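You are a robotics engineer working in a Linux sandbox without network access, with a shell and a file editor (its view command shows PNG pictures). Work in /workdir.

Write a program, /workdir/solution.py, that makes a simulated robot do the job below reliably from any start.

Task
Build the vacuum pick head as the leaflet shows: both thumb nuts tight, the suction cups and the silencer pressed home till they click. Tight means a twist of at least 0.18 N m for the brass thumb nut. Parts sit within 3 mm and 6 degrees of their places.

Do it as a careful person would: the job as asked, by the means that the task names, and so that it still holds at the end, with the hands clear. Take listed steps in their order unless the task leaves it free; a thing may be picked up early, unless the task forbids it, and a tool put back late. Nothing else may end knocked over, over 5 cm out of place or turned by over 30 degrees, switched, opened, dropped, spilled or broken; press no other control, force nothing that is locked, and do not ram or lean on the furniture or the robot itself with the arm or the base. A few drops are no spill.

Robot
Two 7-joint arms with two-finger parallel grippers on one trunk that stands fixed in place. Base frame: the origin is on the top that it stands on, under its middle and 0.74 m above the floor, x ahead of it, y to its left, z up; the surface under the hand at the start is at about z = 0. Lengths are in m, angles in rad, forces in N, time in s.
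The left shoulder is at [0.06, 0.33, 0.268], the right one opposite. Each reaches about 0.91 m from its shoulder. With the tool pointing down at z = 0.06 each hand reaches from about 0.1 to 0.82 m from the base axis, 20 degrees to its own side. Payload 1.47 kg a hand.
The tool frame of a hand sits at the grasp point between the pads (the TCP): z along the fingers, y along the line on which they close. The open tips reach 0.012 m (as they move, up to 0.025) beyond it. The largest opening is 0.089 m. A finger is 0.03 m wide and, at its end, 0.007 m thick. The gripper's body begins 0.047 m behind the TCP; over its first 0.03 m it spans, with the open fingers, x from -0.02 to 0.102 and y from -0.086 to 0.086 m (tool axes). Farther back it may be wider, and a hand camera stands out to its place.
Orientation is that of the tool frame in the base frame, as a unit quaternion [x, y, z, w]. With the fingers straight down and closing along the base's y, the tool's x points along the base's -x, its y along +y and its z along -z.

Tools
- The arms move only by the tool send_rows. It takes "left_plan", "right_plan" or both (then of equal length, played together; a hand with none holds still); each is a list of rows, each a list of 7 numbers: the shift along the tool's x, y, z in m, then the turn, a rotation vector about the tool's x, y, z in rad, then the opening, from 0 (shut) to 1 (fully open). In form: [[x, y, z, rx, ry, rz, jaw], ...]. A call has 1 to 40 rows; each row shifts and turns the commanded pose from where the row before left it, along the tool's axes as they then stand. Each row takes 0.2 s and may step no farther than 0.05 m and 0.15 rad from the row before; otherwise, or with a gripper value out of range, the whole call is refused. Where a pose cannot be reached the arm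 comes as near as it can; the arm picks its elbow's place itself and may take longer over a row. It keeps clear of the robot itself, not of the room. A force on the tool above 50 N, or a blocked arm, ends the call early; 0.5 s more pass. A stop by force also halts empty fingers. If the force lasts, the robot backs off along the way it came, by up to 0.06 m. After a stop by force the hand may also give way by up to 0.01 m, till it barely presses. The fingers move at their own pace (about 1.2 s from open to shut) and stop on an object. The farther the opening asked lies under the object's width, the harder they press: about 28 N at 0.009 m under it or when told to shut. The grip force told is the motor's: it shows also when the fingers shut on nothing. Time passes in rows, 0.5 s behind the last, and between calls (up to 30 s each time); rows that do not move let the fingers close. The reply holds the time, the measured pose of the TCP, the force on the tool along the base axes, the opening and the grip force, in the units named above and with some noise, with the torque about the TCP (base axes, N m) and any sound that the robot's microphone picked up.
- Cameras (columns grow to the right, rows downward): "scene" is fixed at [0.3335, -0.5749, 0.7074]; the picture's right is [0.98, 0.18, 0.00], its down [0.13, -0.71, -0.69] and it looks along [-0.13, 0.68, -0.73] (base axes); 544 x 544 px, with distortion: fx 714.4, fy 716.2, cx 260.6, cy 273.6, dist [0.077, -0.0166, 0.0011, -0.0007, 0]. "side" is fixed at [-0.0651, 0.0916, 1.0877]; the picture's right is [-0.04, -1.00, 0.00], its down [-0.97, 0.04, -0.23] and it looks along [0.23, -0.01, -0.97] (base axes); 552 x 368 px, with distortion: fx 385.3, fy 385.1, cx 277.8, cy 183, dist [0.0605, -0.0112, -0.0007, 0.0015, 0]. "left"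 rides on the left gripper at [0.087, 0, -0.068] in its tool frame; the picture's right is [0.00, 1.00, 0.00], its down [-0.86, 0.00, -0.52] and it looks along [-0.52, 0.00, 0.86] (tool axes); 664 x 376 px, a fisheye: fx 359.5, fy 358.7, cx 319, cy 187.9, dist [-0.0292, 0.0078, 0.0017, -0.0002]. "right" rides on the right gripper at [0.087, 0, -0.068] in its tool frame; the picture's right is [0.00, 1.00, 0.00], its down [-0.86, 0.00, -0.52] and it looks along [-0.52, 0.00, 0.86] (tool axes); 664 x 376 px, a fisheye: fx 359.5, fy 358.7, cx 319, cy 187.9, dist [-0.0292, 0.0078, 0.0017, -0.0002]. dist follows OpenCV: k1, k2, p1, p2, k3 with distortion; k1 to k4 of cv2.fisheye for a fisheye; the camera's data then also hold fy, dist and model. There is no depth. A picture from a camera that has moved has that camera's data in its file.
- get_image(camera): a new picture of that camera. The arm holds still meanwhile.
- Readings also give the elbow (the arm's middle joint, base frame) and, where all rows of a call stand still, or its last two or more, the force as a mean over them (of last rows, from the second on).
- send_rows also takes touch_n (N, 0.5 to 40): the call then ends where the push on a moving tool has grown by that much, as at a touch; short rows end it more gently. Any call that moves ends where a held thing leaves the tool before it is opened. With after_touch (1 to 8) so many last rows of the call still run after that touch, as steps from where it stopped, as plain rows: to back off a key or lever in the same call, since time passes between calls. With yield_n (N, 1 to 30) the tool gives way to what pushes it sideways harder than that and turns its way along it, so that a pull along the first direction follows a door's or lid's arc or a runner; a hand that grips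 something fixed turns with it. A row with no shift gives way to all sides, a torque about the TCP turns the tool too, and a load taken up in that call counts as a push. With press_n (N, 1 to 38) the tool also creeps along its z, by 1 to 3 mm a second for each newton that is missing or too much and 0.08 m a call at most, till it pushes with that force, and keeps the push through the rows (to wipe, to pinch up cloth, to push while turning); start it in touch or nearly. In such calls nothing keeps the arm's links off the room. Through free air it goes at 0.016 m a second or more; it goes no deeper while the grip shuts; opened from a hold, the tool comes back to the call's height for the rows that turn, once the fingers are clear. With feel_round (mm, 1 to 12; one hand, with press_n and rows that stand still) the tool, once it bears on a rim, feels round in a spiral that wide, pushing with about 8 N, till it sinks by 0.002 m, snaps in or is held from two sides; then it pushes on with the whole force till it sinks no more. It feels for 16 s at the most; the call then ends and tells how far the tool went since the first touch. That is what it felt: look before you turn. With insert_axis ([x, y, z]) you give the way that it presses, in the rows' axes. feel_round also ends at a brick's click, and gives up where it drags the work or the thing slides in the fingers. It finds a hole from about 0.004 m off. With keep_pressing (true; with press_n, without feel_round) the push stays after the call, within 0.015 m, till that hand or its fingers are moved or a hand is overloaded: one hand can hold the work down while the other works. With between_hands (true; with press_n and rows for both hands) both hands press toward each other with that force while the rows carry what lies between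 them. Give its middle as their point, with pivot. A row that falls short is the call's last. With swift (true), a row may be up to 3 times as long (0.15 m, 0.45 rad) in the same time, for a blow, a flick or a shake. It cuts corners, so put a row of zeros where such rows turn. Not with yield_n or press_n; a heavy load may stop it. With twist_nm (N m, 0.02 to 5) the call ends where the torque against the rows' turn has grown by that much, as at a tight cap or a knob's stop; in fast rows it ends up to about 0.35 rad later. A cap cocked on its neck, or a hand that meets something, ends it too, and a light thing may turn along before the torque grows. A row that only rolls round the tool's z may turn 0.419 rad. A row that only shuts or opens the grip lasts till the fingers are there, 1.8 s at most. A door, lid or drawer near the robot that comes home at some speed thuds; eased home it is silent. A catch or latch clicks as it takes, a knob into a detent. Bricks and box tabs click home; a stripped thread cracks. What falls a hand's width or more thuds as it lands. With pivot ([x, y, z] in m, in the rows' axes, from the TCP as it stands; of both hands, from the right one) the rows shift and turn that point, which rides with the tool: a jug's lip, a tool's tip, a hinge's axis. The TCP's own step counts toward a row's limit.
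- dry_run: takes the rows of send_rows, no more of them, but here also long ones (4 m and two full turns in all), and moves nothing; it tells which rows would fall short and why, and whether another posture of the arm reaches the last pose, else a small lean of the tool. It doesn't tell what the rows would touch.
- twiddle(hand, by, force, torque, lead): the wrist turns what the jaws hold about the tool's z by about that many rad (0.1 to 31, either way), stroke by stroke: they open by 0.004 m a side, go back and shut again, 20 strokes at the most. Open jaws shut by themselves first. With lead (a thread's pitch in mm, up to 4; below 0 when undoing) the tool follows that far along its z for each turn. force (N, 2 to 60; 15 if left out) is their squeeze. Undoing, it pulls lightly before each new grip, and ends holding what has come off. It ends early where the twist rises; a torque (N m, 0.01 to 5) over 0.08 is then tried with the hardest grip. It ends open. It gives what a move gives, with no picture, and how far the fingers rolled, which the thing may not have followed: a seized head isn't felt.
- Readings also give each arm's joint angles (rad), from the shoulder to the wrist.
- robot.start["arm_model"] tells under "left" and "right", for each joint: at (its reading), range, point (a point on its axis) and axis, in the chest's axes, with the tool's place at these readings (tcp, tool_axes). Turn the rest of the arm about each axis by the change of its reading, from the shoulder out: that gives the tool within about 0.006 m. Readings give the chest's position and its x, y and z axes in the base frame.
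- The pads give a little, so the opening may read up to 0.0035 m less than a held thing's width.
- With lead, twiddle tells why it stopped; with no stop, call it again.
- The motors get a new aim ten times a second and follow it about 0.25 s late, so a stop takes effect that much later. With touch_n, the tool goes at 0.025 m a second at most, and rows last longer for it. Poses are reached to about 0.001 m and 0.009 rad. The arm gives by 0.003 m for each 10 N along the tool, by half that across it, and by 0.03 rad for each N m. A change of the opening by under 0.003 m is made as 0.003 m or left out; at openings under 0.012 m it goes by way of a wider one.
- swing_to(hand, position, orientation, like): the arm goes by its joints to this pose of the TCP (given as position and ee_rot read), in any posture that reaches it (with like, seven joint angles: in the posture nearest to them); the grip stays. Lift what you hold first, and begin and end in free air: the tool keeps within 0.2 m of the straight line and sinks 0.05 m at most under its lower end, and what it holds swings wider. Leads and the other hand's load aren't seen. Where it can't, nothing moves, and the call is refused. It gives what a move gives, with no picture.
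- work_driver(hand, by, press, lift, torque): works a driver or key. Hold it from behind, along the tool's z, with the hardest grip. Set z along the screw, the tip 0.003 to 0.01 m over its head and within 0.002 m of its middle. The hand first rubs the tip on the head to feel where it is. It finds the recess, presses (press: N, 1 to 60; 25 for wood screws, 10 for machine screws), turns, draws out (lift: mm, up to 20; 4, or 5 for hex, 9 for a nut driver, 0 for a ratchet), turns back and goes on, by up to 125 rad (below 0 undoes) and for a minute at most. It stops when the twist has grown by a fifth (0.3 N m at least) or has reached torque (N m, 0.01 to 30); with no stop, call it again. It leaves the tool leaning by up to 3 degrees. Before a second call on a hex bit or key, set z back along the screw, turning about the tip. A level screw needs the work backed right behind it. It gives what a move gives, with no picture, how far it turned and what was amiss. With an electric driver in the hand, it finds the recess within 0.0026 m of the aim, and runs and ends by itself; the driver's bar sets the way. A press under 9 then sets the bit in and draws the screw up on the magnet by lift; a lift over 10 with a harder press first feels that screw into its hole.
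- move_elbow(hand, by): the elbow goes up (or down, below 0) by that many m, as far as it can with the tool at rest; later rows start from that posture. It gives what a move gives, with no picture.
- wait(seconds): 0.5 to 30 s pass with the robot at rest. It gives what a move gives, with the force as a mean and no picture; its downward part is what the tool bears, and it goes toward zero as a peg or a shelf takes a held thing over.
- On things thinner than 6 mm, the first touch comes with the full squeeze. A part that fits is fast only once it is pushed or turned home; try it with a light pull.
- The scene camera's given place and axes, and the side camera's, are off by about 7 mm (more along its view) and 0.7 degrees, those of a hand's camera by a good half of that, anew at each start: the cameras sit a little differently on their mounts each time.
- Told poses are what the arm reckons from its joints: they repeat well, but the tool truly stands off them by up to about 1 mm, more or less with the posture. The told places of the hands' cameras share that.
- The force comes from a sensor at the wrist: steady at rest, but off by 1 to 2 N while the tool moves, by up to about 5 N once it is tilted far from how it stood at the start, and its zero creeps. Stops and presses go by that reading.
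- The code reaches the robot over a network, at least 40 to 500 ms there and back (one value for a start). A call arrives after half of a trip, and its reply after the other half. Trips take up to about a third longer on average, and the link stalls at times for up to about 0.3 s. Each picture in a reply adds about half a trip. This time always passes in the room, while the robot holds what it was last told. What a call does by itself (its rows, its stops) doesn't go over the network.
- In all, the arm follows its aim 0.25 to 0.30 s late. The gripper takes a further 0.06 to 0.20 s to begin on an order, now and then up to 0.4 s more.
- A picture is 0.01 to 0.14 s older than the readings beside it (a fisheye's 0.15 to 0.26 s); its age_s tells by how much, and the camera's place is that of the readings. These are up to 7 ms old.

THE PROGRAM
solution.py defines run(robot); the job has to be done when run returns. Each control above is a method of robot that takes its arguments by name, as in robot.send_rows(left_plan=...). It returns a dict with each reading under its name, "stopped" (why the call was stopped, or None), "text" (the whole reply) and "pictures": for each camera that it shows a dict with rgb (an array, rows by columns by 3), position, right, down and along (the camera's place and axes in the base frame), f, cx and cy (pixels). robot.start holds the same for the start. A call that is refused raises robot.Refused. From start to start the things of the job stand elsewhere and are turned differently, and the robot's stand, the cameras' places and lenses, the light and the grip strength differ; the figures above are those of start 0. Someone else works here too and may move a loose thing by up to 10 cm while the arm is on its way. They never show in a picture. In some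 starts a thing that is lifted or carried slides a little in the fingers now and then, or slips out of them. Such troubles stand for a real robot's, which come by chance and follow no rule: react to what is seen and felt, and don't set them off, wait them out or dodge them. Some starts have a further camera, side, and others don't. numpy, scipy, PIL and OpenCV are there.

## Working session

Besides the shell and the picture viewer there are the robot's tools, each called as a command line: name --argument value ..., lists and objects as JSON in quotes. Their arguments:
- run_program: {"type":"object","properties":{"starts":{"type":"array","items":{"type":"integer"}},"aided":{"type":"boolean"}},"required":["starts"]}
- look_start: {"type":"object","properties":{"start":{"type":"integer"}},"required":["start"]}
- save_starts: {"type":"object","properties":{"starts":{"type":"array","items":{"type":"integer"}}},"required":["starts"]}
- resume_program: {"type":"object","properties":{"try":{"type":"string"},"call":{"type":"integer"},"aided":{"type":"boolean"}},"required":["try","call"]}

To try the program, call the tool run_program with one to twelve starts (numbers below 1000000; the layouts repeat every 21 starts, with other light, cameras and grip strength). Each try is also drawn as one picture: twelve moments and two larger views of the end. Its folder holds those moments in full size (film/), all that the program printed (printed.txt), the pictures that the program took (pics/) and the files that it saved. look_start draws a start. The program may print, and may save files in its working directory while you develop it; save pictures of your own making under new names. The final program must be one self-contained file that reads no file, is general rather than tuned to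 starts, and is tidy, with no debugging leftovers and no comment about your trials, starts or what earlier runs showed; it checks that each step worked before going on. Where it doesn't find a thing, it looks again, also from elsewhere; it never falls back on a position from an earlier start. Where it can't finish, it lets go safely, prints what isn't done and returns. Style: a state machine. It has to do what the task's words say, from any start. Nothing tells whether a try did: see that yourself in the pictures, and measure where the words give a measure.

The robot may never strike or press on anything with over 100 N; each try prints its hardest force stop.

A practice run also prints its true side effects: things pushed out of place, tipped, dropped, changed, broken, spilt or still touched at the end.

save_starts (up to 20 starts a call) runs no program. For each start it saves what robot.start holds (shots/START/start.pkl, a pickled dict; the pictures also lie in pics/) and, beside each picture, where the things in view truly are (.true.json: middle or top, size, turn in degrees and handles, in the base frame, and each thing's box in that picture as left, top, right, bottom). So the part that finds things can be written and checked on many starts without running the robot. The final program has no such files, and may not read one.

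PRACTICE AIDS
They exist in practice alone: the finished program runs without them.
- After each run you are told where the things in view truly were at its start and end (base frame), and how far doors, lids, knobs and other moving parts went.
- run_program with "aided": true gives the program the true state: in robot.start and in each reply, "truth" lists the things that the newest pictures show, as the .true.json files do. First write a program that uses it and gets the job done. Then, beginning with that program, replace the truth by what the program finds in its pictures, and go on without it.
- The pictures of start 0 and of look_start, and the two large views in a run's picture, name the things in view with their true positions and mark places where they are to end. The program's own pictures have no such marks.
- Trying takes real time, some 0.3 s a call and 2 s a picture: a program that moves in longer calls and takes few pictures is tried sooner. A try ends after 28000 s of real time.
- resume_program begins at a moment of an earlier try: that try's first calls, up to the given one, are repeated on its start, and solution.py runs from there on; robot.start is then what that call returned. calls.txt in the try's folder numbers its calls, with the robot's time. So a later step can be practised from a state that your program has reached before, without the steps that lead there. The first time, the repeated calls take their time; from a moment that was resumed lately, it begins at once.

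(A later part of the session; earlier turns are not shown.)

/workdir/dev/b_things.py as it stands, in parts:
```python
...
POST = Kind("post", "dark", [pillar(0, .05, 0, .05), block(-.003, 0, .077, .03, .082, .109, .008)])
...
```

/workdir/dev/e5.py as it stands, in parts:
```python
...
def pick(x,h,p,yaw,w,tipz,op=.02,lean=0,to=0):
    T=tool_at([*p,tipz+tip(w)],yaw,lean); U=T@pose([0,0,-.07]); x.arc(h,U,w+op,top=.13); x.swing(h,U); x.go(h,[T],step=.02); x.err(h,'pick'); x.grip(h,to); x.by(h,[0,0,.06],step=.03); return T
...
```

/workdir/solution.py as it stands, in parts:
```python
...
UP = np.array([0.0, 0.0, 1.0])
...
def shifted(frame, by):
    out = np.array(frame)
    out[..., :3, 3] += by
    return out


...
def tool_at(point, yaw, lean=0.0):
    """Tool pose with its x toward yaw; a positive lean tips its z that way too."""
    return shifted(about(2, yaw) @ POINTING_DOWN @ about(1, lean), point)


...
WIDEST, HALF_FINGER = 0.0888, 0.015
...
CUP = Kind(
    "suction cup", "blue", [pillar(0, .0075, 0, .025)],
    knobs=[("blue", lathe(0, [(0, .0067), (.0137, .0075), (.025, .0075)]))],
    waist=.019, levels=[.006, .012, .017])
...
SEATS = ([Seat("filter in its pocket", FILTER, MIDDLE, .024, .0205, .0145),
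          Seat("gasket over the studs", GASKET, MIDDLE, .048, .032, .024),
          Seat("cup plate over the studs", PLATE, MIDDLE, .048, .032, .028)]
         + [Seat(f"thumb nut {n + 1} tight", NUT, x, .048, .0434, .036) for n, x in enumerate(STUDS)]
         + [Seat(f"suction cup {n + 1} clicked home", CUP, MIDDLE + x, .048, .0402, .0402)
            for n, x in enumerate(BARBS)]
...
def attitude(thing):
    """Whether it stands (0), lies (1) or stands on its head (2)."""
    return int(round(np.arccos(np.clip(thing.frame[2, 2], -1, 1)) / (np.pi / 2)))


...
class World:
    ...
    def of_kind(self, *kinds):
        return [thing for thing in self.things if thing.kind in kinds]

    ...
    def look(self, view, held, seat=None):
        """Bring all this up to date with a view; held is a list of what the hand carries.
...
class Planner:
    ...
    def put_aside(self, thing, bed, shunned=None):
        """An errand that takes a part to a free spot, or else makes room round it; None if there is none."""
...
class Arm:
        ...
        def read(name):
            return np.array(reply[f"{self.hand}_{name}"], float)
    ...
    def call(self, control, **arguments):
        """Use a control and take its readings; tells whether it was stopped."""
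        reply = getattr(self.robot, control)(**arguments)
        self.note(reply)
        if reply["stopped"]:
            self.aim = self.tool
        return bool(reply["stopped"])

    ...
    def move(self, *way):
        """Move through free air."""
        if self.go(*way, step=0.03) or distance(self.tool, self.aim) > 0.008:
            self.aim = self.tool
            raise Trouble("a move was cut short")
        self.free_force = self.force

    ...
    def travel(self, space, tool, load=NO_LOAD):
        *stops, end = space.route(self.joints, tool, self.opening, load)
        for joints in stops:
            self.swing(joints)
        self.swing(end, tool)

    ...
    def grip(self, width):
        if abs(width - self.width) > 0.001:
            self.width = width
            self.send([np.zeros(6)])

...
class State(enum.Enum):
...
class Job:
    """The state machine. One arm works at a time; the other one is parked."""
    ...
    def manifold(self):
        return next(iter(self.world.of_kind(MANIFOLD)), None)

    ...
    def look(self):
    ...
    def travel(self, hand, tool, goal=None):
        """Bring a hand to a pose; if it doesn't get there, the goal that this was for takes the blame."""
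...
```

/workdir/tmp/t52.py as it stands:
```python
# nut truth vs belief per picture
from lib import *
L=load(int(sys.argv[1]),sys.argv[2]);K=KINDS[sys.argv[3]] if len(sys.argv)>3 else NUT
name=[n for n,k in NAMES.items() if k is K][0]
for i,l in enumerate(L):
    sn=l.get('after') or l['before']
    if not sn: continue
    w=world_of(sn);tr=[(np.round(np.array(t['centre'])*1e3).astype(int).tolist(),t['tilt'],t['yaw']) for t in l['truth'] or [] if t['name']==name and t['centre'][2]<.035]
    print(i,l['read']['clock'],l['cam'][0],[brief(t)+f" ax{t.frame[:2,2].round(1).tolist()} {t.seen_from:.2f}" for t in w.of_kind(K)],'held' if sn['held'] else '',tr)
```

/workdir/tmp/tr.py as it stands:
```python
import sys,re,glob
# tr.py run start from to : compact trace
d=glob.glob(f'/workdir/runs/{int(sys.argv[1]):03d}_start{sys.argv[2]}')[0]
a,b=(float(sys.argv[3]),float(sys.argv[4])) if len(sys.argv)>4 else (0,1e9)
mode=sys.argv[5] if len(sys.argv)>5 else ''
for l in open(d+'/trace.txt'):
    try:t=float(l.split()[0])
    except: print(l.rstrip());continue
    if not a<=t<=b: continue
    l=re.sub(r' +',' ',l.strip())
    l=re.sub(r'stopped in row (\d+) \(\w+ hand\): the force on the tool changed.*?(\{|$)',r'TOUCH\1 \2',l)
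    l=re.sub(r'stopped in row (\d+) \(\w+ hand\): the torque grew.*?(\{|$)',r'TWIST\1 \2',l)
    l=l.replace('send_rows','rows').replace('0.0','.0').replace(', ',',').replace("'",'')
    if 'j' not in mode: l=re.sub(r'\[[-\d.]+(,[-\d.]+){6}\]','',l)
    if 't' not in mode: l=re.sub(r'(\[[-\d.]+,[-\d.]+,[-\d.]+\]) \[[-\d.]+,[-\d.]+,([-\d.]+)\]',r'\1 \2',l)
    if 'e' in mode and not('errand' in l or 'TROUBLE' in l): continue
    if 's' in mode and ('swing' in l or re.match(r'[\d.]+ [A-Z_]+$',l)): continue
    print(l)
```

View /workdir/tmp/m.png

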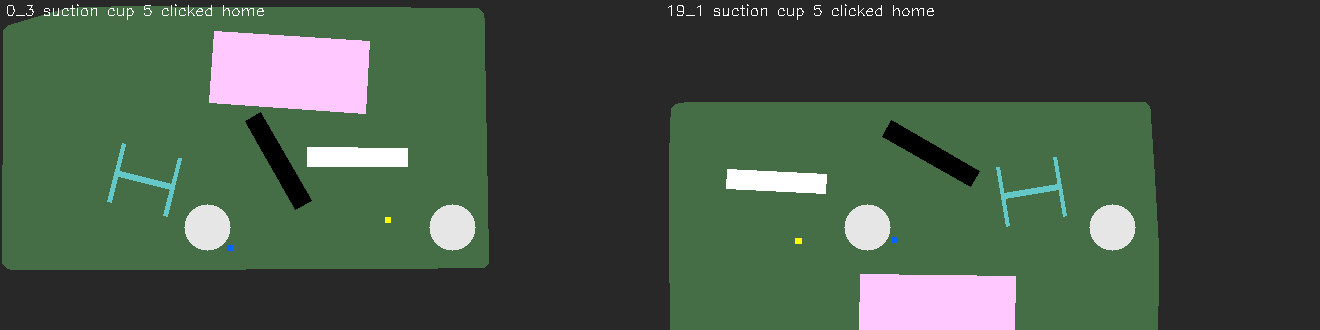

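```bash
cd /workdir; export OMP_NUM_THREADS=1
cat > dev/x_drop.py <<'E'


def run(robot):
    class R:
        Refused=robot.Refused; start=robot.start; truth=[]
        def __getattr__(s,n):
            def f(**k):
                r=getattr(robot,n)(**k)
                if n=='get_image': R.truth=r.get('truth') or []
                return r
            return f
    job=Job(R());job.todo=SEATS[5:10];carry0=job.carry;survey0=job.survey;n=[0];res={}
    combos=[(.05,.15),(.02,.15),(.05,.075),(.02,.075),(.02,.11)]
    def survey():
        s=survey0();job.planner.bed=job.manifold.frame;job.planner.workable=lambda *a:True
        def nxt(m,seats):
            p=job.planner
            parts=sorted(job.world.of_kind(CUP),key=lambda t:np.linalg.norm(t.middle-[.4,-.3,0]))
            for t in parts:
                e=p.put_aside(t,m.frame)
                if e: return e
        job.planner.next_errand=nxt;job.lacking=lambda:[] if len(job.world.of_kind(CUP))>1 else [CUP]
        return s
    def carry_():
        e=job.errand
        if e.thing.kind is not CUP or attitude(e.thing): return carry0()
        v,h=combos[n[0]%len(combos)];n[0]+=1;job.troubles=job.steps=0;job.planner.failures=[];job.planner.tried=[]
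        y=-.3 if e.hand=='right' else .3;sg=np.sign(y)
        T=tool_at((.42,y+.1*sg,.15),0,np.arcsin(e.pick[2,0]));job.travel(e.hand,T);a=job.arm
        a.move(shifted(T,(h-.15)*UP));k=int(.1/v)+1
        row=np.r_[T[:3,:3].T@[0,-sg*v,0],0,0,0];rows=[[*map(float,row),0.]]*k+[[*map(float,row),.5]]*3
        a.call('send_rows',**{a.hand+'_plan':rows});a.aim=a.tool;a.width=.5*WIDEST;job.holding=False
        drop=np.array([.42,y+.1*sg-sg*v*k,0])
        old=[t.middle for t in job.world.of_kind(CUP)];found=None
        for p in (drop,drop+[0,-sg*.3,0],drop+[0,sg*.25,0]):
            try: job.travel(e.hand,tool_at(p+[0,0,.33],0,.1));a.grip(WIDEST);job.look()
            except Trouble: continue
            new=[np.array(t['centre']) for t in R.truth if t['name']=='suction cup' and all(np.linalg.norm(o-t['centre'])>.012 for o in old)]
            if new: found=min(new,key=lambda c:np.linalg.norm(c-drop));break
        res.setdefault((v*5,h),[]).append(None if found is None else (int(1e3*(found-drop)[0]),int(-1e3*sg*(found-drop)[1])))
        return State.FINISH if n[0]>=20 else State.CHOOSE
    job.survey=survey;job.carry=carry_;job.run()
    for k,v in res.items(): print(k,v)
E
cat dev/[a-f]_*.py dev/x_drop.py > solution.py; python tmp/t21.py tmp/m.png 10 6 14 2 3 11 2>&1 | tail -6
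```

```text
10 9s n=12 sw=30 Lman* Lfil@15 Rgas Rpla Rnut Rnut Rcup Rcup@-15 Rcup Rcup Rcup@15 Rsil@-15
6 11s n=12 sw=44 Rman*@-15 Rfil@30 Rgas Rpla@10 Rnut Rnut Rcup Rcup Rcup Rcup Rcup Rsil
14 16s n=13 sw=44 Rman*@-15 Rfil Rgas Rpla@-15 Rnut Rnut*@-15 Rnut Rcup Rcup Rcup Rcup@-15 Rcup@-15 Rsil
2 11s n=12 sw=43 Rman*@15 Rfil@-15 Lgas@-15 Lpla@-11 Lnut Rnut Rcup Rcup@-15 Rcup Rcup Rcup@-15 Rsil
3 13s n=12 sw=42 Lman*@30 Rfil:5 Lgas@-15 Lpla@-15 Lnut Lnut Lcup Lcup@-15 Lcup@-15 Lcup@-15 Lcup Lsil@-30
11 9s n=12 sw=31 Lman*@30 Lfil@-15 Lgas Lpla Lnut NO thumb nut Lcup Lcup Lcup Lcup@-15 Lcup@-30 Lsil
```

View /workdir/tmp/m.png

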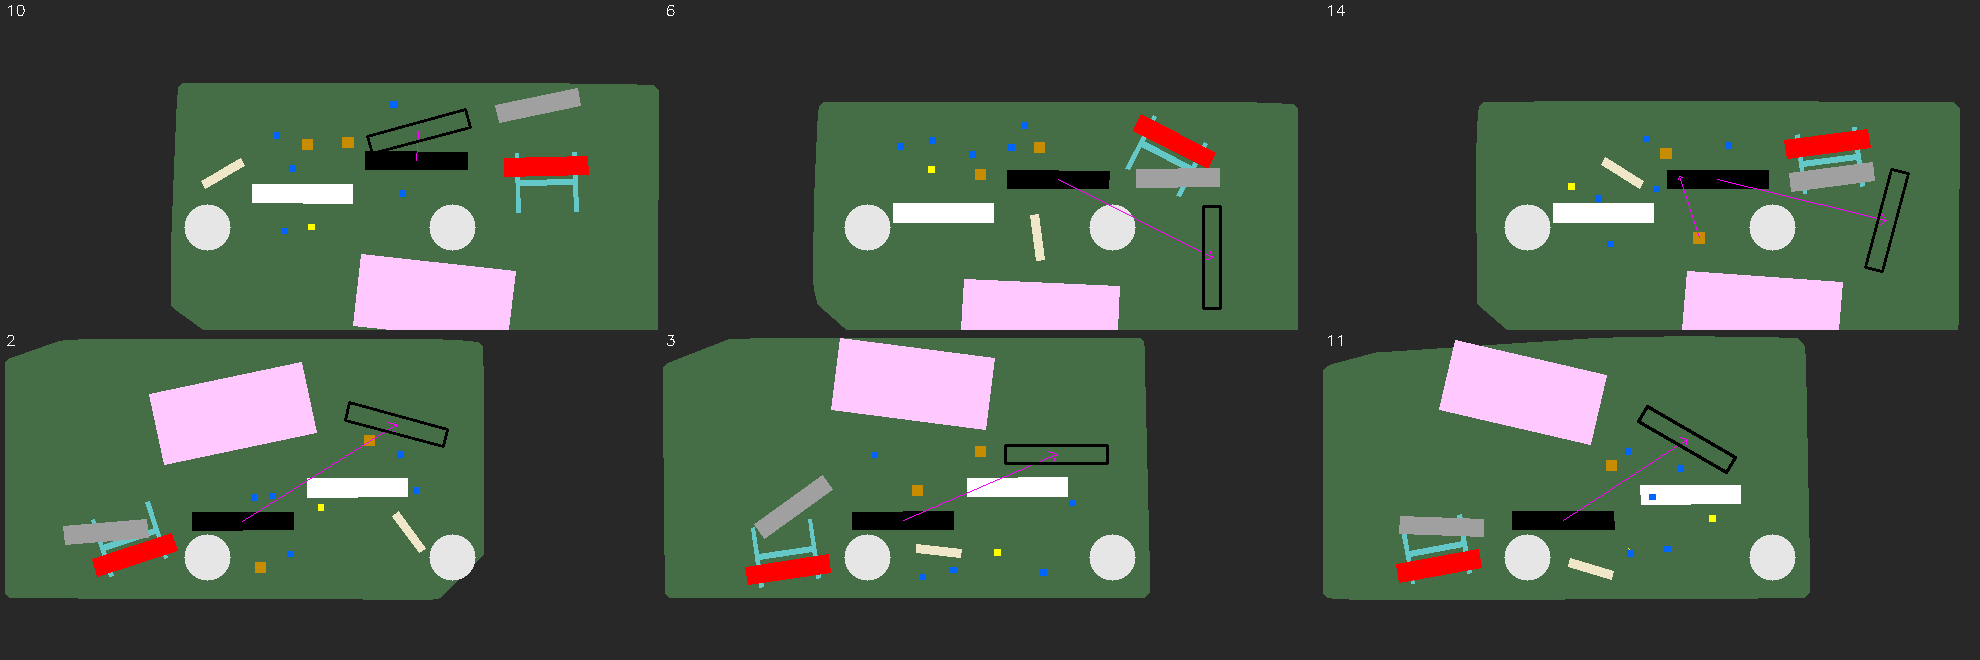

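```bash
cd /workdir; sed -i "s/y=-.3 if e.hand=='right' else .3;sg=np.sign(y)/y=-.12;sg=-1/" dev/x_drop.py; cat dev/[a-f]_*.py dev/x_drop.py > solution.py; python -c "exec(open('solution.py').read())"
```

```text
(no output)
```

run_program --starts '[32,11]' --aided true

```text
start 32: the program ran to its end; ended at 859 s after 550 calls; force stops 0; side effects: none; picture: runs/025_start32/film.png
truly, at the start (base frame, m): sintered filter middle [0.028, 0.161, 0.007], turned -107.0 degrees; hard gasket middle [0.039, 0.569, 0.016], turned -80.0 degrees; cup plate middle [0.145, 0.562, 0.024], turned 88.0 degrees; brass thumb nut middle [0.079, 0.053, 0.008], turned -105.0 degrees; brass thumb nut middle [0.308, 0.106, 0.008], turned -174.0 degrees; suction cup middle [0.077, 0.051, 0.028], turned -140.0 degrees; suction cup middle [0.083, -0.047, 0.012], turned 33.0 degrees; suction cup middle [0.301, -0.084, 0.012], turned 148.0 degrees; suction cup middle [0.223, -0.006, 0.028], turned 72.0 degrees; suction cup middle [0.346, 0.06, 0.012], turned 155.0 degrees; plug-in silencer middle [0.165, -0.17, 0.02], turned -126.0 degrees; pick head leaflet middle [0.507, 0.345, 0.133], turned -103.0 degrees; peg board middle [0.23, -0.111, 0.011], turned -90.0 degrees; vacuum manifold middle [0.16, 0.234, 0.024], turned -90.0 degrees; plate rest middle [0.083, 0.577, 0.007], turned -80.0 degrees
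truly, at the end (base frame, m): sintered filter middle [0.028, 0.161, 0.007], turned -107.0 degrees; hard gasket middle [0.039, 0.569, 0.016], turned -80.0 degrees; cup plate middle [0.145, 0.562, 0.024], turned 88.0 degrees; brass thumb nut middle [0.079, 0.053, 0.008], turned -105.0 degrees; brass thumb nut middle [0.308, 0.106, 0.008], turned -174.0 degrees; suction cup middle [0.077, 0.051, 0.028], turned -140.0 degrees; suction cup middle [0.083, -0.047, 0.012], turned 33.0 degrees; suction cup middle [0.255, 0.06, 0.007], turned -123.0 degrees; suction cup middle [0.403, 0.045, 0.007], turned 150.0 degrees; suction cup middle [0.346, 0.06, 0.012], turned 155.0 degrees; plug-in silencer middle [0.165, -0.17, 0.02], turned -126.0 degrees
Not done: suction cup 1 clicked home, suction cup 2 clicked home, suction cup 3 clicked home, suction cup 4 clicked home, suction cup 5 clicked home
(0.25, 0.15) [(-164, 129)]
(0.1, 0.15) [(54, 80)]

start 11: the program ran to its end; ended at 1166 s after 823 calls; force stops 0; side effects: none; picture: runs/025_start11/film.png
truly, at the start (base frame, m): sintered filter middle [0.028, 0.161, 0.007], turned -107.0 degrees; hard gasket middle [0.039, 0.569, 0.016], turned -80.0 degrees; cup plate middle [0.145, 0.562, 0.024], turned 88.0 degrees; brass thumb nut middle [0.079, 0.053, 0.008], turned -105.0 degrees; brass thumb nut middle [0.308, 0.106, 0.008], turned -174.0 degrees; suction cup middle [0.077, 0.051, 0.028], turned -140.0 degrees; suction cup middle [0.083, -0.047, 0.012], turned 33.0 degrees; suction cup middle [0.301, -0.084, 0.012], turned 148.0 degrees; suction cup middle [0.223, -0.005, 0.028], turned 72.0 degrees; suction cup middle [0.346, 0.06, 0.012], turned 155.0 degrees; plug-in silencer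 middle [0.165, -0.17, 0.02], turned -126.0 degrees; pick head leaflet middle [0.507, 0.345, 0.133], turned -103.0 degrees; peg board middle [0.23, -0.11, 0.011], turned -90.0 degrees; vacuum manifold middle [0.16, 0.235, 0.024], turned -90.0 degrees
truly, at the end (base frame, m): sintered filter middle [0.028, 0.161, 0.007], turned -107.0 degrees; hard gasket middle [0.039, 0.569, 0.016], turned -80.0 degrees; cup plate middle [0.145, 0.562, 0.024], turned 88.0 degrees; brass thumb nut middle [0.079, 0.053, 0.008], turned -105.0 degrees; brass thumb nut middle [0.308, 0.106, 0.008], turned -174.0 degrees; suction cup middle [0.077, 0.051, 0.028], turned -140.0 degrees; suction cup middle [0.083, -0.047, 0.012], turned 33.0 degrees; suction cup middle [0.457, 0.116, 0.007], turned -8.0 degrees; suction cup middle [0.24, 0.081, 0.007], turned -30.0 degrees; suction cup middle [0.38, -0.12, 0.007], turned 0.0 degrees; plug-in silencer middle [0.165, -0.17, 0.02], turned -126.0 degrees
Not done: suction cup 1 clicked home, suction cup 2 clicked home, suction cup 3 clicked home, suction cup 4 clicked home, suction cup 5 clicked home
(0.25, 0.15) [(3, 30)]
(0.1, 0.15) [(37, 216)]
(0.25, 0.075) [(8, 69)]
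(0.1, 0.075) [(-1, 5)]
(0.1, 0.11) [(1, -10)]
```

```bash
cd /workdir; ls runs/025_start32 runs/025_start32/pics | head -30; sed -n 1,5p runs/025_start32/calls.txt | cut -c1-200
```

```text
runs/025_start32:
calls.txt
film
film.png
pics
printed.txt
solution.py

runs/025_start32/pics:
000_left.json
000_left.png
000_right.json
000_right.png
000_scene.json
000_scene.png
000_side.json
000_side.png
009_right.json
009_right.png
014_right.json
014_right.png
019_right.json
019_right.png
024_right.json
024_right.png
029_left.json
029_left.png
034_left.json
034_left.png
039_left.json
1 0.9 s send_rows
2 1.9 s send_rows
3 5.8 s swing_to
4 9.3 s swing_to
5 11.4 s send_rows
```

View /workdir/runs/025_start32/film.png

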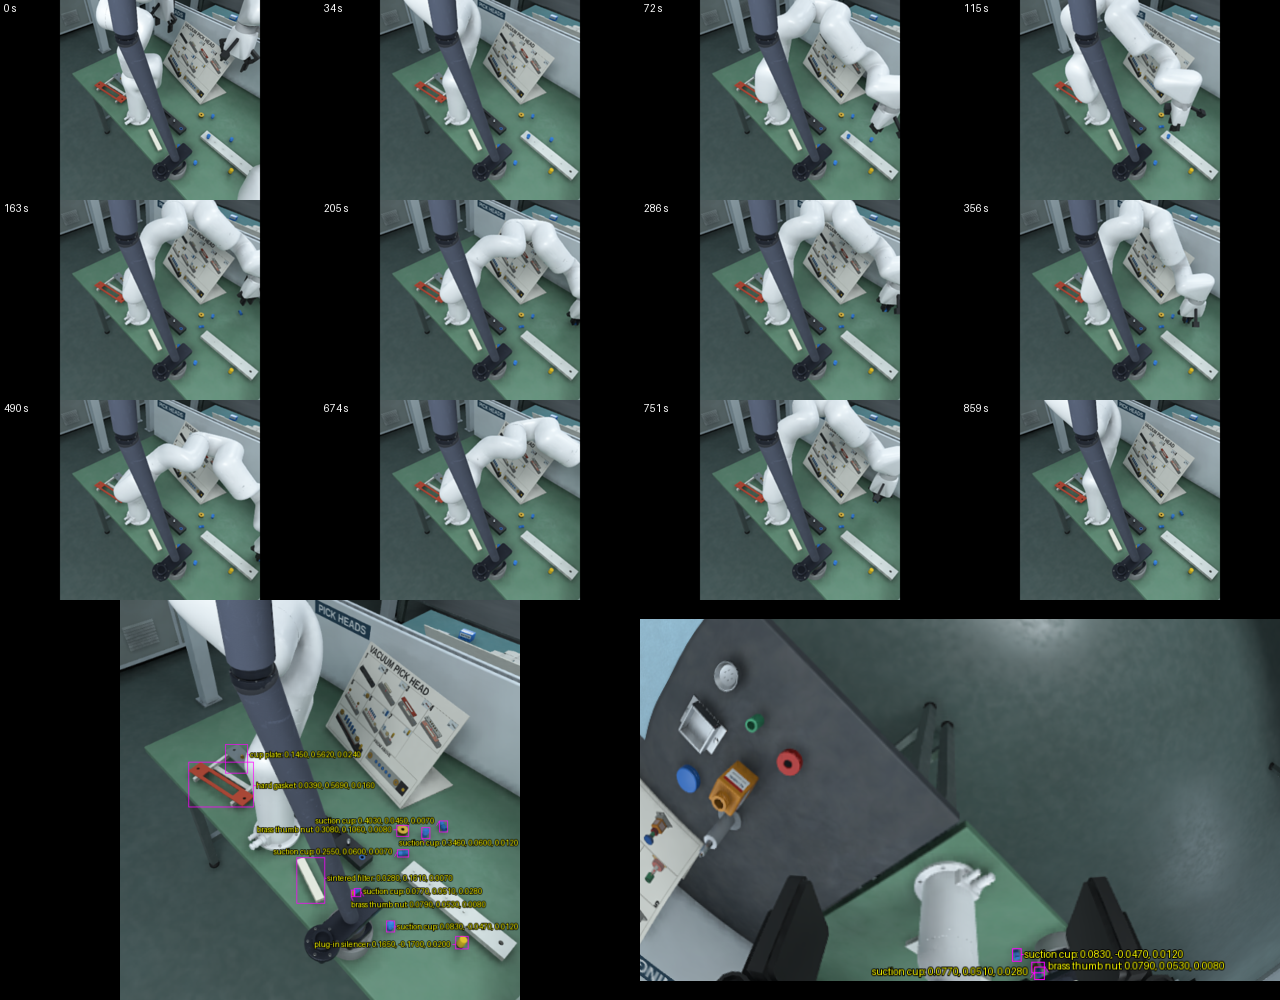

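```bash
cd /workdir; cat > dev/x_drop.py <<'E'


class Job(Job):
    n=0;res={}
    combos=[(.05,.15),(.02,.15),(.05,.075),(.02,.075),(.02,.11),(.05,.11)]
    def survey(job):
        job.todo=SEATS[5:10];s=super().survey();p=job.planner
        def nxt(m,seats):
            for t in sorted(job.world.of_kind(CUP),key=lambda t:np.linalg.norm(t.middle-[.4,-.3,0])):
                e=p.put_aside(t,m.frame)
                if e: return e
        p.next_errand=nxt;job.lacking=lambda:[] if len(job.world.of_kind(CUP))>1 else [CUP]
        return s
    def carry(job):
        e=job.errand
        if e.thing.kind is not CUP or attitude(e.thing):
            job.steps+=8;return super().carry()
        v,h=job.combos[job.n%len(job.combos)];job.n+=1;job.troubles=job.steps=0;job.planner.failures=[];job.planner.tried=[]
        T=tool_at((.45,-.22,.15),0,np.arcsin(e.pick[2,0]));job.travel(e.hand,T);a=job.arm
        a.move(shifted(T,(h-.15)*UP));k=int(.1/v)+1
        row=np.r_[T[:3,:3].T@[0,v,0],0,0,0];rows=[[*map(float,row),0.]]*k+[[*map(float,row),.5]]*3
        a.call('send_rows',**{a.hand+'_plan':rows});a.aim=a.tool;a.width=.5*WIDEST;job.holding=False
        drop=np.array([.45,-.22+v*k,0]);old=[t.middle for t in job.world.of_kind(CUP)];found=None
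        for p in (drop,drop+[-.1,.2,0],drop+[0,-.2,0]):
            try: job.travel(e.hand,tool_at(p+[0,0,.3],0,.1));a.grip(WIDEST);job.look()
            except Trouble: continue
            new=[t.middle for t in job.world.of_kind(CUP) if all(np.linalg.norm(o-t.middle)>.012 for o in old)]
            if new: found=min(new,key=lambda c:np.linalg.norm(c-drop));break
        print((v*5,h),None if found is None else (1e3*(found-drop)[:2]).round(),end='; ')
        return State.FINISH if job.n>=18 else State.CHOOSE
E
cat dev/[a-f]_*.py dev/x_drop.py dev/z_log.py > solution.py; python -c "exec(open('solution.py').read())"
```

```text
(no output)
```

run_program --starts '[32]' --aided true

```text
start 32: the program ran to its end; ended at 395 s after 247 calls; force stops 0; side effects: none; picture: runs/026_start32/film.png
truly, at the start (base frame, m): sintered filter middle [0.028, 0.161, 0.007], turned -107.0 degrees; hard gasket middle [0.039, 0.569, 0.016], turned -80.0 degrees; cup plate middle [0.145, 0.562, 0.024], turned 88.0 degrees; brass thumb nut middle [0.079, 0.053, 0.008], turned -105.0 degrees; brass thumb nut middle [0.308, 0.106, 0.008], turned -174.0 degrees; suction cup middle [0.077, 0.051, 0.028], turned -140.0 degrees; suction cup middle [0.083, -0.047, 0.012], turned 33.0 degrees; suction cup middle [0.301, -0.084, 0.012], turned 148.0 degrees; suction cup middle [0.223, -0.006, 0.028], turned 72.0 degrees; suction cup middle [0.346, 0.06, 0.012], turned 155.0 degrees; plug-in silencer middle [0.165, -0.17, 0.02], turned -126.0 degrees; pick head leaflet middle [0.507, 0.345, 0.133], turned -103.0 degrees; peg board middle [0.23, -0.111, 0.011], turned -90.0 degrees; vacuum manifold middle [0.16, 0.234, 0.024], turned -90.0 degrees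; plate rest middle [0.083, 0.577, 0.007], turned -80.0 degrees
truly, at the end (base frame, m): sintered filter middle [0.028, 0.161, 0.007], turned -107.0 degrees; hard gasket middle [0.039, 0.569, 0.016], turned -80.0 degrees; cup plate middle [0.145, 0.562, 0.024], turned 88.0 degrees; brass thumb nut middle [0.079, 0.053, 0.008], turned -105.0 degrees; brass thumb nut middle [0.308, 0.106, 0.008], turned -174.0 degrees; suction cup middle [0.077, 0.051, 0.028], turned -140.0 degrees; suction cup middle [0.083, -0.047, 0.012], turned 33.0 degrees; suction cup middle [0.401, 0.023, 0.007], turned 131.0 degrees; suction cup middle [0.223, -0.006, 0.028], turned 72.0 degrees; suction cup middle [0.346, 0.06, 0.012], turned 155.0 degrees; plug-in silencer middle [0.165, -0.17, 0.02], turned -126.0 degrees
(0.25, 0.15) [11. 58.]; Not done: suction cup 1 clicked home, suction cup 2 clicked home, suction cup 3 clicked home, suction cup 4 clicked home, suction cup 5 clicked home
clock 394.6 pictures 35 cpu 52
```

```bash
cd /workdir/tmp; export OMP_NUM_THREADS=1; python tr.py 26 32 80 395 e,t | cut -c1-200; python t52.py 26 32 "suction cup" | cut -c1-250 | tail -26
```

```text
96.2 errand left suction cup att 1 -> aside cost 12.3 open .031 lean 0 [0.4610 -.0124 .0251] [0.4708 -.0137 .0075] cpu 1.8
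104.8 errand left suction cup att 1 -> aside cost 12.4 open .031 lean 0 [0.4615 -.0120 .0251] [0.4725 -.0200 .0075] cpu 1.7
128.1 errand left suction cup att 1 -> aside cost 11.8 open .031 lean 0 [0.4599 -.0204 .0251] [0.4725 -.0600 .0075] cpu 1.8
149.7 errand left suction cup att 1 -> aside cost 11.8 open .031 lean 0 [0.4609 -.0596 .0251] [0.5125 -.0400 .0075] cpu 1.7
171.5 errand left suction cup att 1 -> aside cost 11.8 open .031 lean 0 [0.5013 -.0397 .0251] [0.5125 -.0800 .0075] cpu 1.8
195.7 errand left suction cup att 1 -> aside cost 11.8 open .031 lean 0 [0.5018 -.0795 .0251] [0.4725 -0.1000 .0075] cpu 1.7
217.4 errand left suction cup att 1 -> aside cost 11.9 open .031 lean 0 [0.4610 -0.1009 .0251] [0.4325 -0.1000 .0075] cpu 1.7
239.1 errand left suction cup att 1 -> aside cost 11.8 open .031 lean 0 [0.4213 -.0994 .0251] [0.4525 -0.1400 .0075] cpu 1.6
260.7 errand left suction cup att 1 -> aside cost 12.0 open .031 lean 0 [0.4410 -0.1402 .0251] [0.4308 -.0537 .0075] cpu 1.7
282.5 errand left suction cup att 1 -> aside cost 11.7 open .031 lean 0 [0.4202 -.0594 .0251] [0.4308 -.0137 .0075] cpu 1.5
303.7 errand left suction cup att 1 -> aside cost 11.9 open .031 lean 0 [0.4205 -.0203 .0251] [0.3888 -.0112 .0075] cpu 1.4
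325.3 errand left suction cup att 1 -> aside cost 11.7 open .031 lean 0 [0.3799 -.0210 .0251] [0.3888 -.0512 .0075] cpu 1.6
346.9 errand left suction cup att 1 -> aside cost 11.8 open .031 lean 0 [0.3801 -.0606 .0251] [0.4088 .0288 .0075] cpu 1.5
369.2 errand left suction cup att 1 -> aside cost 11.9 open .031 lean 0 [0.4007 .0219 .0251] [0.4488 .0288 .0075] cpu 1.5
9 96.2 l ['suction [224, -6, 28] ax[0.0, 0.0] 0.22', 'suction [83, -47, 12] ax[0.0, 0.0] 0.28', 'suction [346, 59, 12] ax[0.0, 0.0] 0.28', 'suction [78, 51, 29] ax[0.0, 0.0] 0.33', 'suction [461, -12, 8]*a1 ax[0.1, 1.0] 0.37']  [([77, 51, 28], 0, -14
10 104.8 l ['suction [224, -6, 28] ax[0.0, 0.0] 0.22', 'suction [83, -47, 12] ax[0.0, 0.0] 0.28', 'suction [78, 51, 29] ax[0.0, 0.0] 0.33', 'suction [462, -12, 8]*a1 ax[0.2, 1.0] 0.18', 'suction [346, 60, 12]* ax[0.0, 0.0] 0.24']  [([77, 51, 28], 0, 
11 118.6 l ['suction [224, -6, 28] ax[0.0, 0.0] 0.22', 'suction [83, -47, 12] ax[0.0, 0.0] 0.28', 'suction [78, 51, 29] ax[0.0, 0.0] 0.33', 'suction [347, 60, 12]* ax[0.0, 0.0] 0.26'] held [([77, 51, 28], 0, -140.0), ([83, -47, 12], 0, 33.0), ([223, 
12 128.1 l ['suction [224, -6, 28] ax[0.0, 0.0] 0.22', 'suction [83, -47, 12] ax[0.0, 0.0] 0.28', 'suction [78, 51, 29] ax[0.0, 0.0] 0.33', 'suction [460, -20, 8]*a1 ax[-1.0, -0.0] 0.18', 'suction [346, 60, 12]* ax[0.0, 0.0] 0.29']  [([77, 51, 28], 0
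13 140.2 l ['suction [224, -6, 28] ax[0.0, 0.0] 0.22', 'suction [83, -47, 12] ax[0.0, 0.0] 0.28', 'suction [78, 51, 29] ax[0.0, 0.0] 0.33', 'suction [347, 60, 12]* ax[0.0, 0.0] 0.28'] held [([77, 51, 28], 0, -140.0), ([83, -47, 12], 0, 33.0), ([223, 
14 149.7 l ['suction [224, -6, 28] ax[0.0, 0.0] 0.22', 'suction [83, -47, 12] ax[0.0, 0.0] 0.28', 'suction [78, 51, 29] ax[0.0, 0.0] 0.33', 'suction [461, -60, 8]*a1 ax[-1.0, -0.0] 0.18', 'suction [347, 60, 12]* ax[0.0, 0.0] 0.28']  [([77, 51, 28], 0
15 161.8 l ['suction [224, -6, 28] ax[0.0, 0.0] 0.22', 'suction [83, -47, 12] ax[0.0, 0.0] 0.28', 'suction [78, 51, 29] ax[0.0, 0.0] 0.33', 'suction [347, 60, 12]* ax[0.0, 0.0] 0.30'] held [([77, 51, 28], 0, -140.0), ([83, -47, 12], 0, 33.0), ([223, 
16 171.5 l ['suction [224, -6, 28] ax[0.0, 0.0] 0.22', 'suction [83, -47, 12] ax[0.0, 0.0] 0.28', 'suction [78, 51, 29] ax[0.0, 0.0] 0.33', 'suction [347, 60, 12] ax[0.0, 0.0] 0.30', 'suction [501, -40, 8]*a1 ax[-1.0, -0.0] 0.18']  [([77, 51, 28], 0,
17 185.7 l ['suction [224, -6, 28] ax[0.0, 0.0] 0.22', 'suction [83, -47, 12] ax[0.0, 0.0] 0.28', 'suction [78, 51, 29] ax[0.0, 0.0] 0.33', 'suction [347, 60, 12]* ax[0.0, 0.0] 0.32'] held [([77, 51, 28], 0, -140.0), ([83, -47, 12], 0, 33.0), ([223, 
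18 195.7 l ['suction [224, -6, 28] ax[0.0, 0.0] 0.22', 'suction [83, -47, 12] ax[0.0, 0.0] 0.28', 'suction [78, 51, 29] ax[0.0, 0.0] 0.33', 'suction [502, -80, 8]*a1 ax[-1.0, -0.0] 0.18', 'suction [347, 60, 12]* ax[0.0, 0.0] 0.31']  [([77, 51, 28], 0
19 207.5 l ['suction [224, -6, 28] ax[0.0, 0.0] 0.22', 'suction [83, -47, 12] ax[0.0, 0.0] 0.28', 'suction [78, 51, 29] ax[0.0, 0.0] 0.33', 'suction [346, 60, 12]* ax[0.0, 0.0] 0.30'] held [([77, 51, 28], 0, -140.0), ([83, -47, 12], 0, 33.0), ([223, 
20 217.4 l ['suction [224, -6, 28] ax[0.0, 0.0] 0.22', 'suction [83, -47, 12] ax[0.0, 0.0] 0.28', 'suction [78, 51, 29] ax[0.0, 0.0] 0.33', 'suction [461, -101, 8]*a1 ax[-1.0, 0.0] 0.18', 'suction [347, 60, 12]* ax[0.0, 0.0] 0.30']  [([77, 51, 28], 0
21 229.6 l ['suction [224, -6, 28] ax[0.0, 0.0] 0.22', 'suction [83, -47, 12] ax[0.0, 0.0] 0.28', 'suction [78, 51, 29] ax[0.0, 0.0] 0.33', 'suction [347, 60, 12]* ax[0.0, 0.0] 0.27'] held [([77, 51, 28], 0, -140.0), ([83, -47, 12], 0, 33.0), ([223, 
22 239.1 l ['suction [224, -6, 28] ax[0.0, 0.0] 0.22', 'suction [83, -47, 12] ax[0.0, 0.0] 0.28', 'suction [78, 51, 29] ax[0.0, 0.0] 0.33', 'suction [421, -99, 8]*a1 ax[-1.0, -0.0] 0.18', 'suction [347, 60, 12]* ax[0.0, 0.0] 0.27']  [([77, 51, 28], 0
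23 251.2 l ['suction [224, -6, 28] ax[0.0, 0.0] 0.22', 'suction [83, -47, 12] ax[0.0, 0.0] 0.28', 'suction [78, 51, 29] ax[0.0, 0.0] 0.33', 'suction [347, 59, 12]* ax[0.0, 0.0] 0.31'] held [([77, 51, 28], 0, -140.0), ([83, -47, 12], 0, 33.0), ([223, 
24 260.7 l ['suction [224, -6, 28] ax[0.0, 0.0] 0.22', 'suction [83, -47, 12] ax[0.0, 0.0] 0.28', 'suction [78, 51, 29] ax[0.0, 0.0] 0.33', 'suction [441, -140, 8]*a1 ax[-1.0, 0.0] 0.18', 'suction [346, 60, 12]* ax[0.0, 0.0] 0.31']  [([77, 51, 28], 0
25 272.9 l ['suction [224, -6, 28] ax[0.0, 0.0] 0.22', 'suction [83, -47, 12] ax[0.0, 0.0] 0.28', 'suction [78, 51, 29] ax[0.0, 0.0] 0.33', 'suction [347, 60, 12]* ax[0.0, 0.0] 0.23'] held [([77, 51, 28], 0, -140.0), ([83, -47, 12], 0, 33.0), ([223, 
26 282.5 l ['suction [224, -6, 28] ax[0.0, 0.0] 0.22', 'suction [83, -47, 12] ax[0.0, 0.0] 0.28', 'suction [78, 51, 29] ax[0.0, 0.0] 0.33', 'suction [420, -59, 8]*a1 ax[-0.9, -0.4] 0.18', 'suction [346, 60, 12]* ax[0.0, 0.0] 0.23']  [([77, 51, 28], 0
27 294.2 l ['suction [224, -6, 28] ax[0.0, 0.0] 0.22', 'suction [83, -47, 12] ax[0.0, 0.0] 0.28', 'suction [78, 51, 29] ax[0.0, 0.0] 0.33', 'suction [347, 60, 12]* ax[0.0, 0.0] 0.22'] held [([77, 51, 28], 0, -140.0), ([83, -47, 12], 0, 33.0), ([223, 
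28 303.7 l ['suction [224, -6, 28] ax[0.0, 0.0] 0.22', 'suction [83, -47, 12] ax[0.0, 0.0] 0.28', 'suction [78, 51, 29] ax[0.0, 0.0] 0.33', 'suction [420, -20, 8]*a1 ax[-0.8, -0.6] 0.18', 'suction [347, 60, 12]* ax[0.0, 0.0] 0.22']  [([77, 51, 28], 0
29 315.6 l ['suction [83, -47, 12] ax[0.0, 0.0] 0.28', 'suction [346, 60, 12]* ax[0.0, 0.0] 0.18', 'suction [32, 53, 12]* ax[0.0, 0.0] 0.55', 'suction [224, -6, 28] ax[0.0, 0.0] 0.22', 'suction [78, 51, 29] ax[0.0, 0.0] 0.33'] held [([77, 51, 28], 0,
30 325.3 l ['suction [83, -47, 12] ax[0.0, 0.0] 0.28', 'suction [346, 60, 12]* ax[0.0, 0.0] 0.18', 'suction [380, -21, 7]*a1 ax[-0.8, -0.7] 0.18', 'suction [32, 53, 12] ax[0.0, 0.0] 0.55', 'suction [224, -6, 28] ax[0.0, 0.0] 0.22', 'suction [78, 51, 
31 337.2 l ['suction [83, -47, 12] ax[0.0, 0.0] 0.28', 'suction [346, 60, 12]* ax[0.0, 0.0] 0.19', 'suction [224, -5, 29]* ax[0.0, 0.0] 0.30', 'suction [32, 53, 12] ax[0.0, 0.0] 0.55', 'suction [78, 51, 29] ax[0.0, 0.0] 0.33'] held [([77, 51, 28], 0,
32 346.9 l ['suction [83, -47, 12] ax[0.0, 0.0] 0.28', 'suction [346, 60, 12]* ax[0.0, 0.0] 0.19', 'suction [380, -61, 8]*a1 ax[-0.8, -0.7] 0.18', 'suction [225, -5, 28]* ax[0.0, 0.0] 0.30', 'suction [80, 52, 29]* ax[0.0, 0.0] 0.40', 'suction [32, 53
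33 359.2 l ['suction [83, -47, 12] ax[0.0, 0.0] 0.28', 'suction [346, 60, 12]* ax[0.0, 0.0] 0.19', 'suction [225, -4, 28]* ax[0.0, 0.0] 0.35', 'suction [80, 52, 29]* ax[0.0, 0.0] 0.46', 'suction [32, 53, 12] ax[0.0, 0.0] 0.55'] held [([77, 51, 28], 0
34 369.2 l ['suction [83, -47, 12] ax[0.0, 0.0] 0.28', 'suction [225, -4, 28] ax[0.0, 0.0] 0.35', 'suction [347, 60, 12]* ax[0.0, 0.0] 0.19', 'suction [401, 22, 8]*a1 ax[-0.7, -0.7] 0.18', 'suction [80, 52, 29] ax[0.0, 0.0] 0.46', 'suction [32, 53, 1
```

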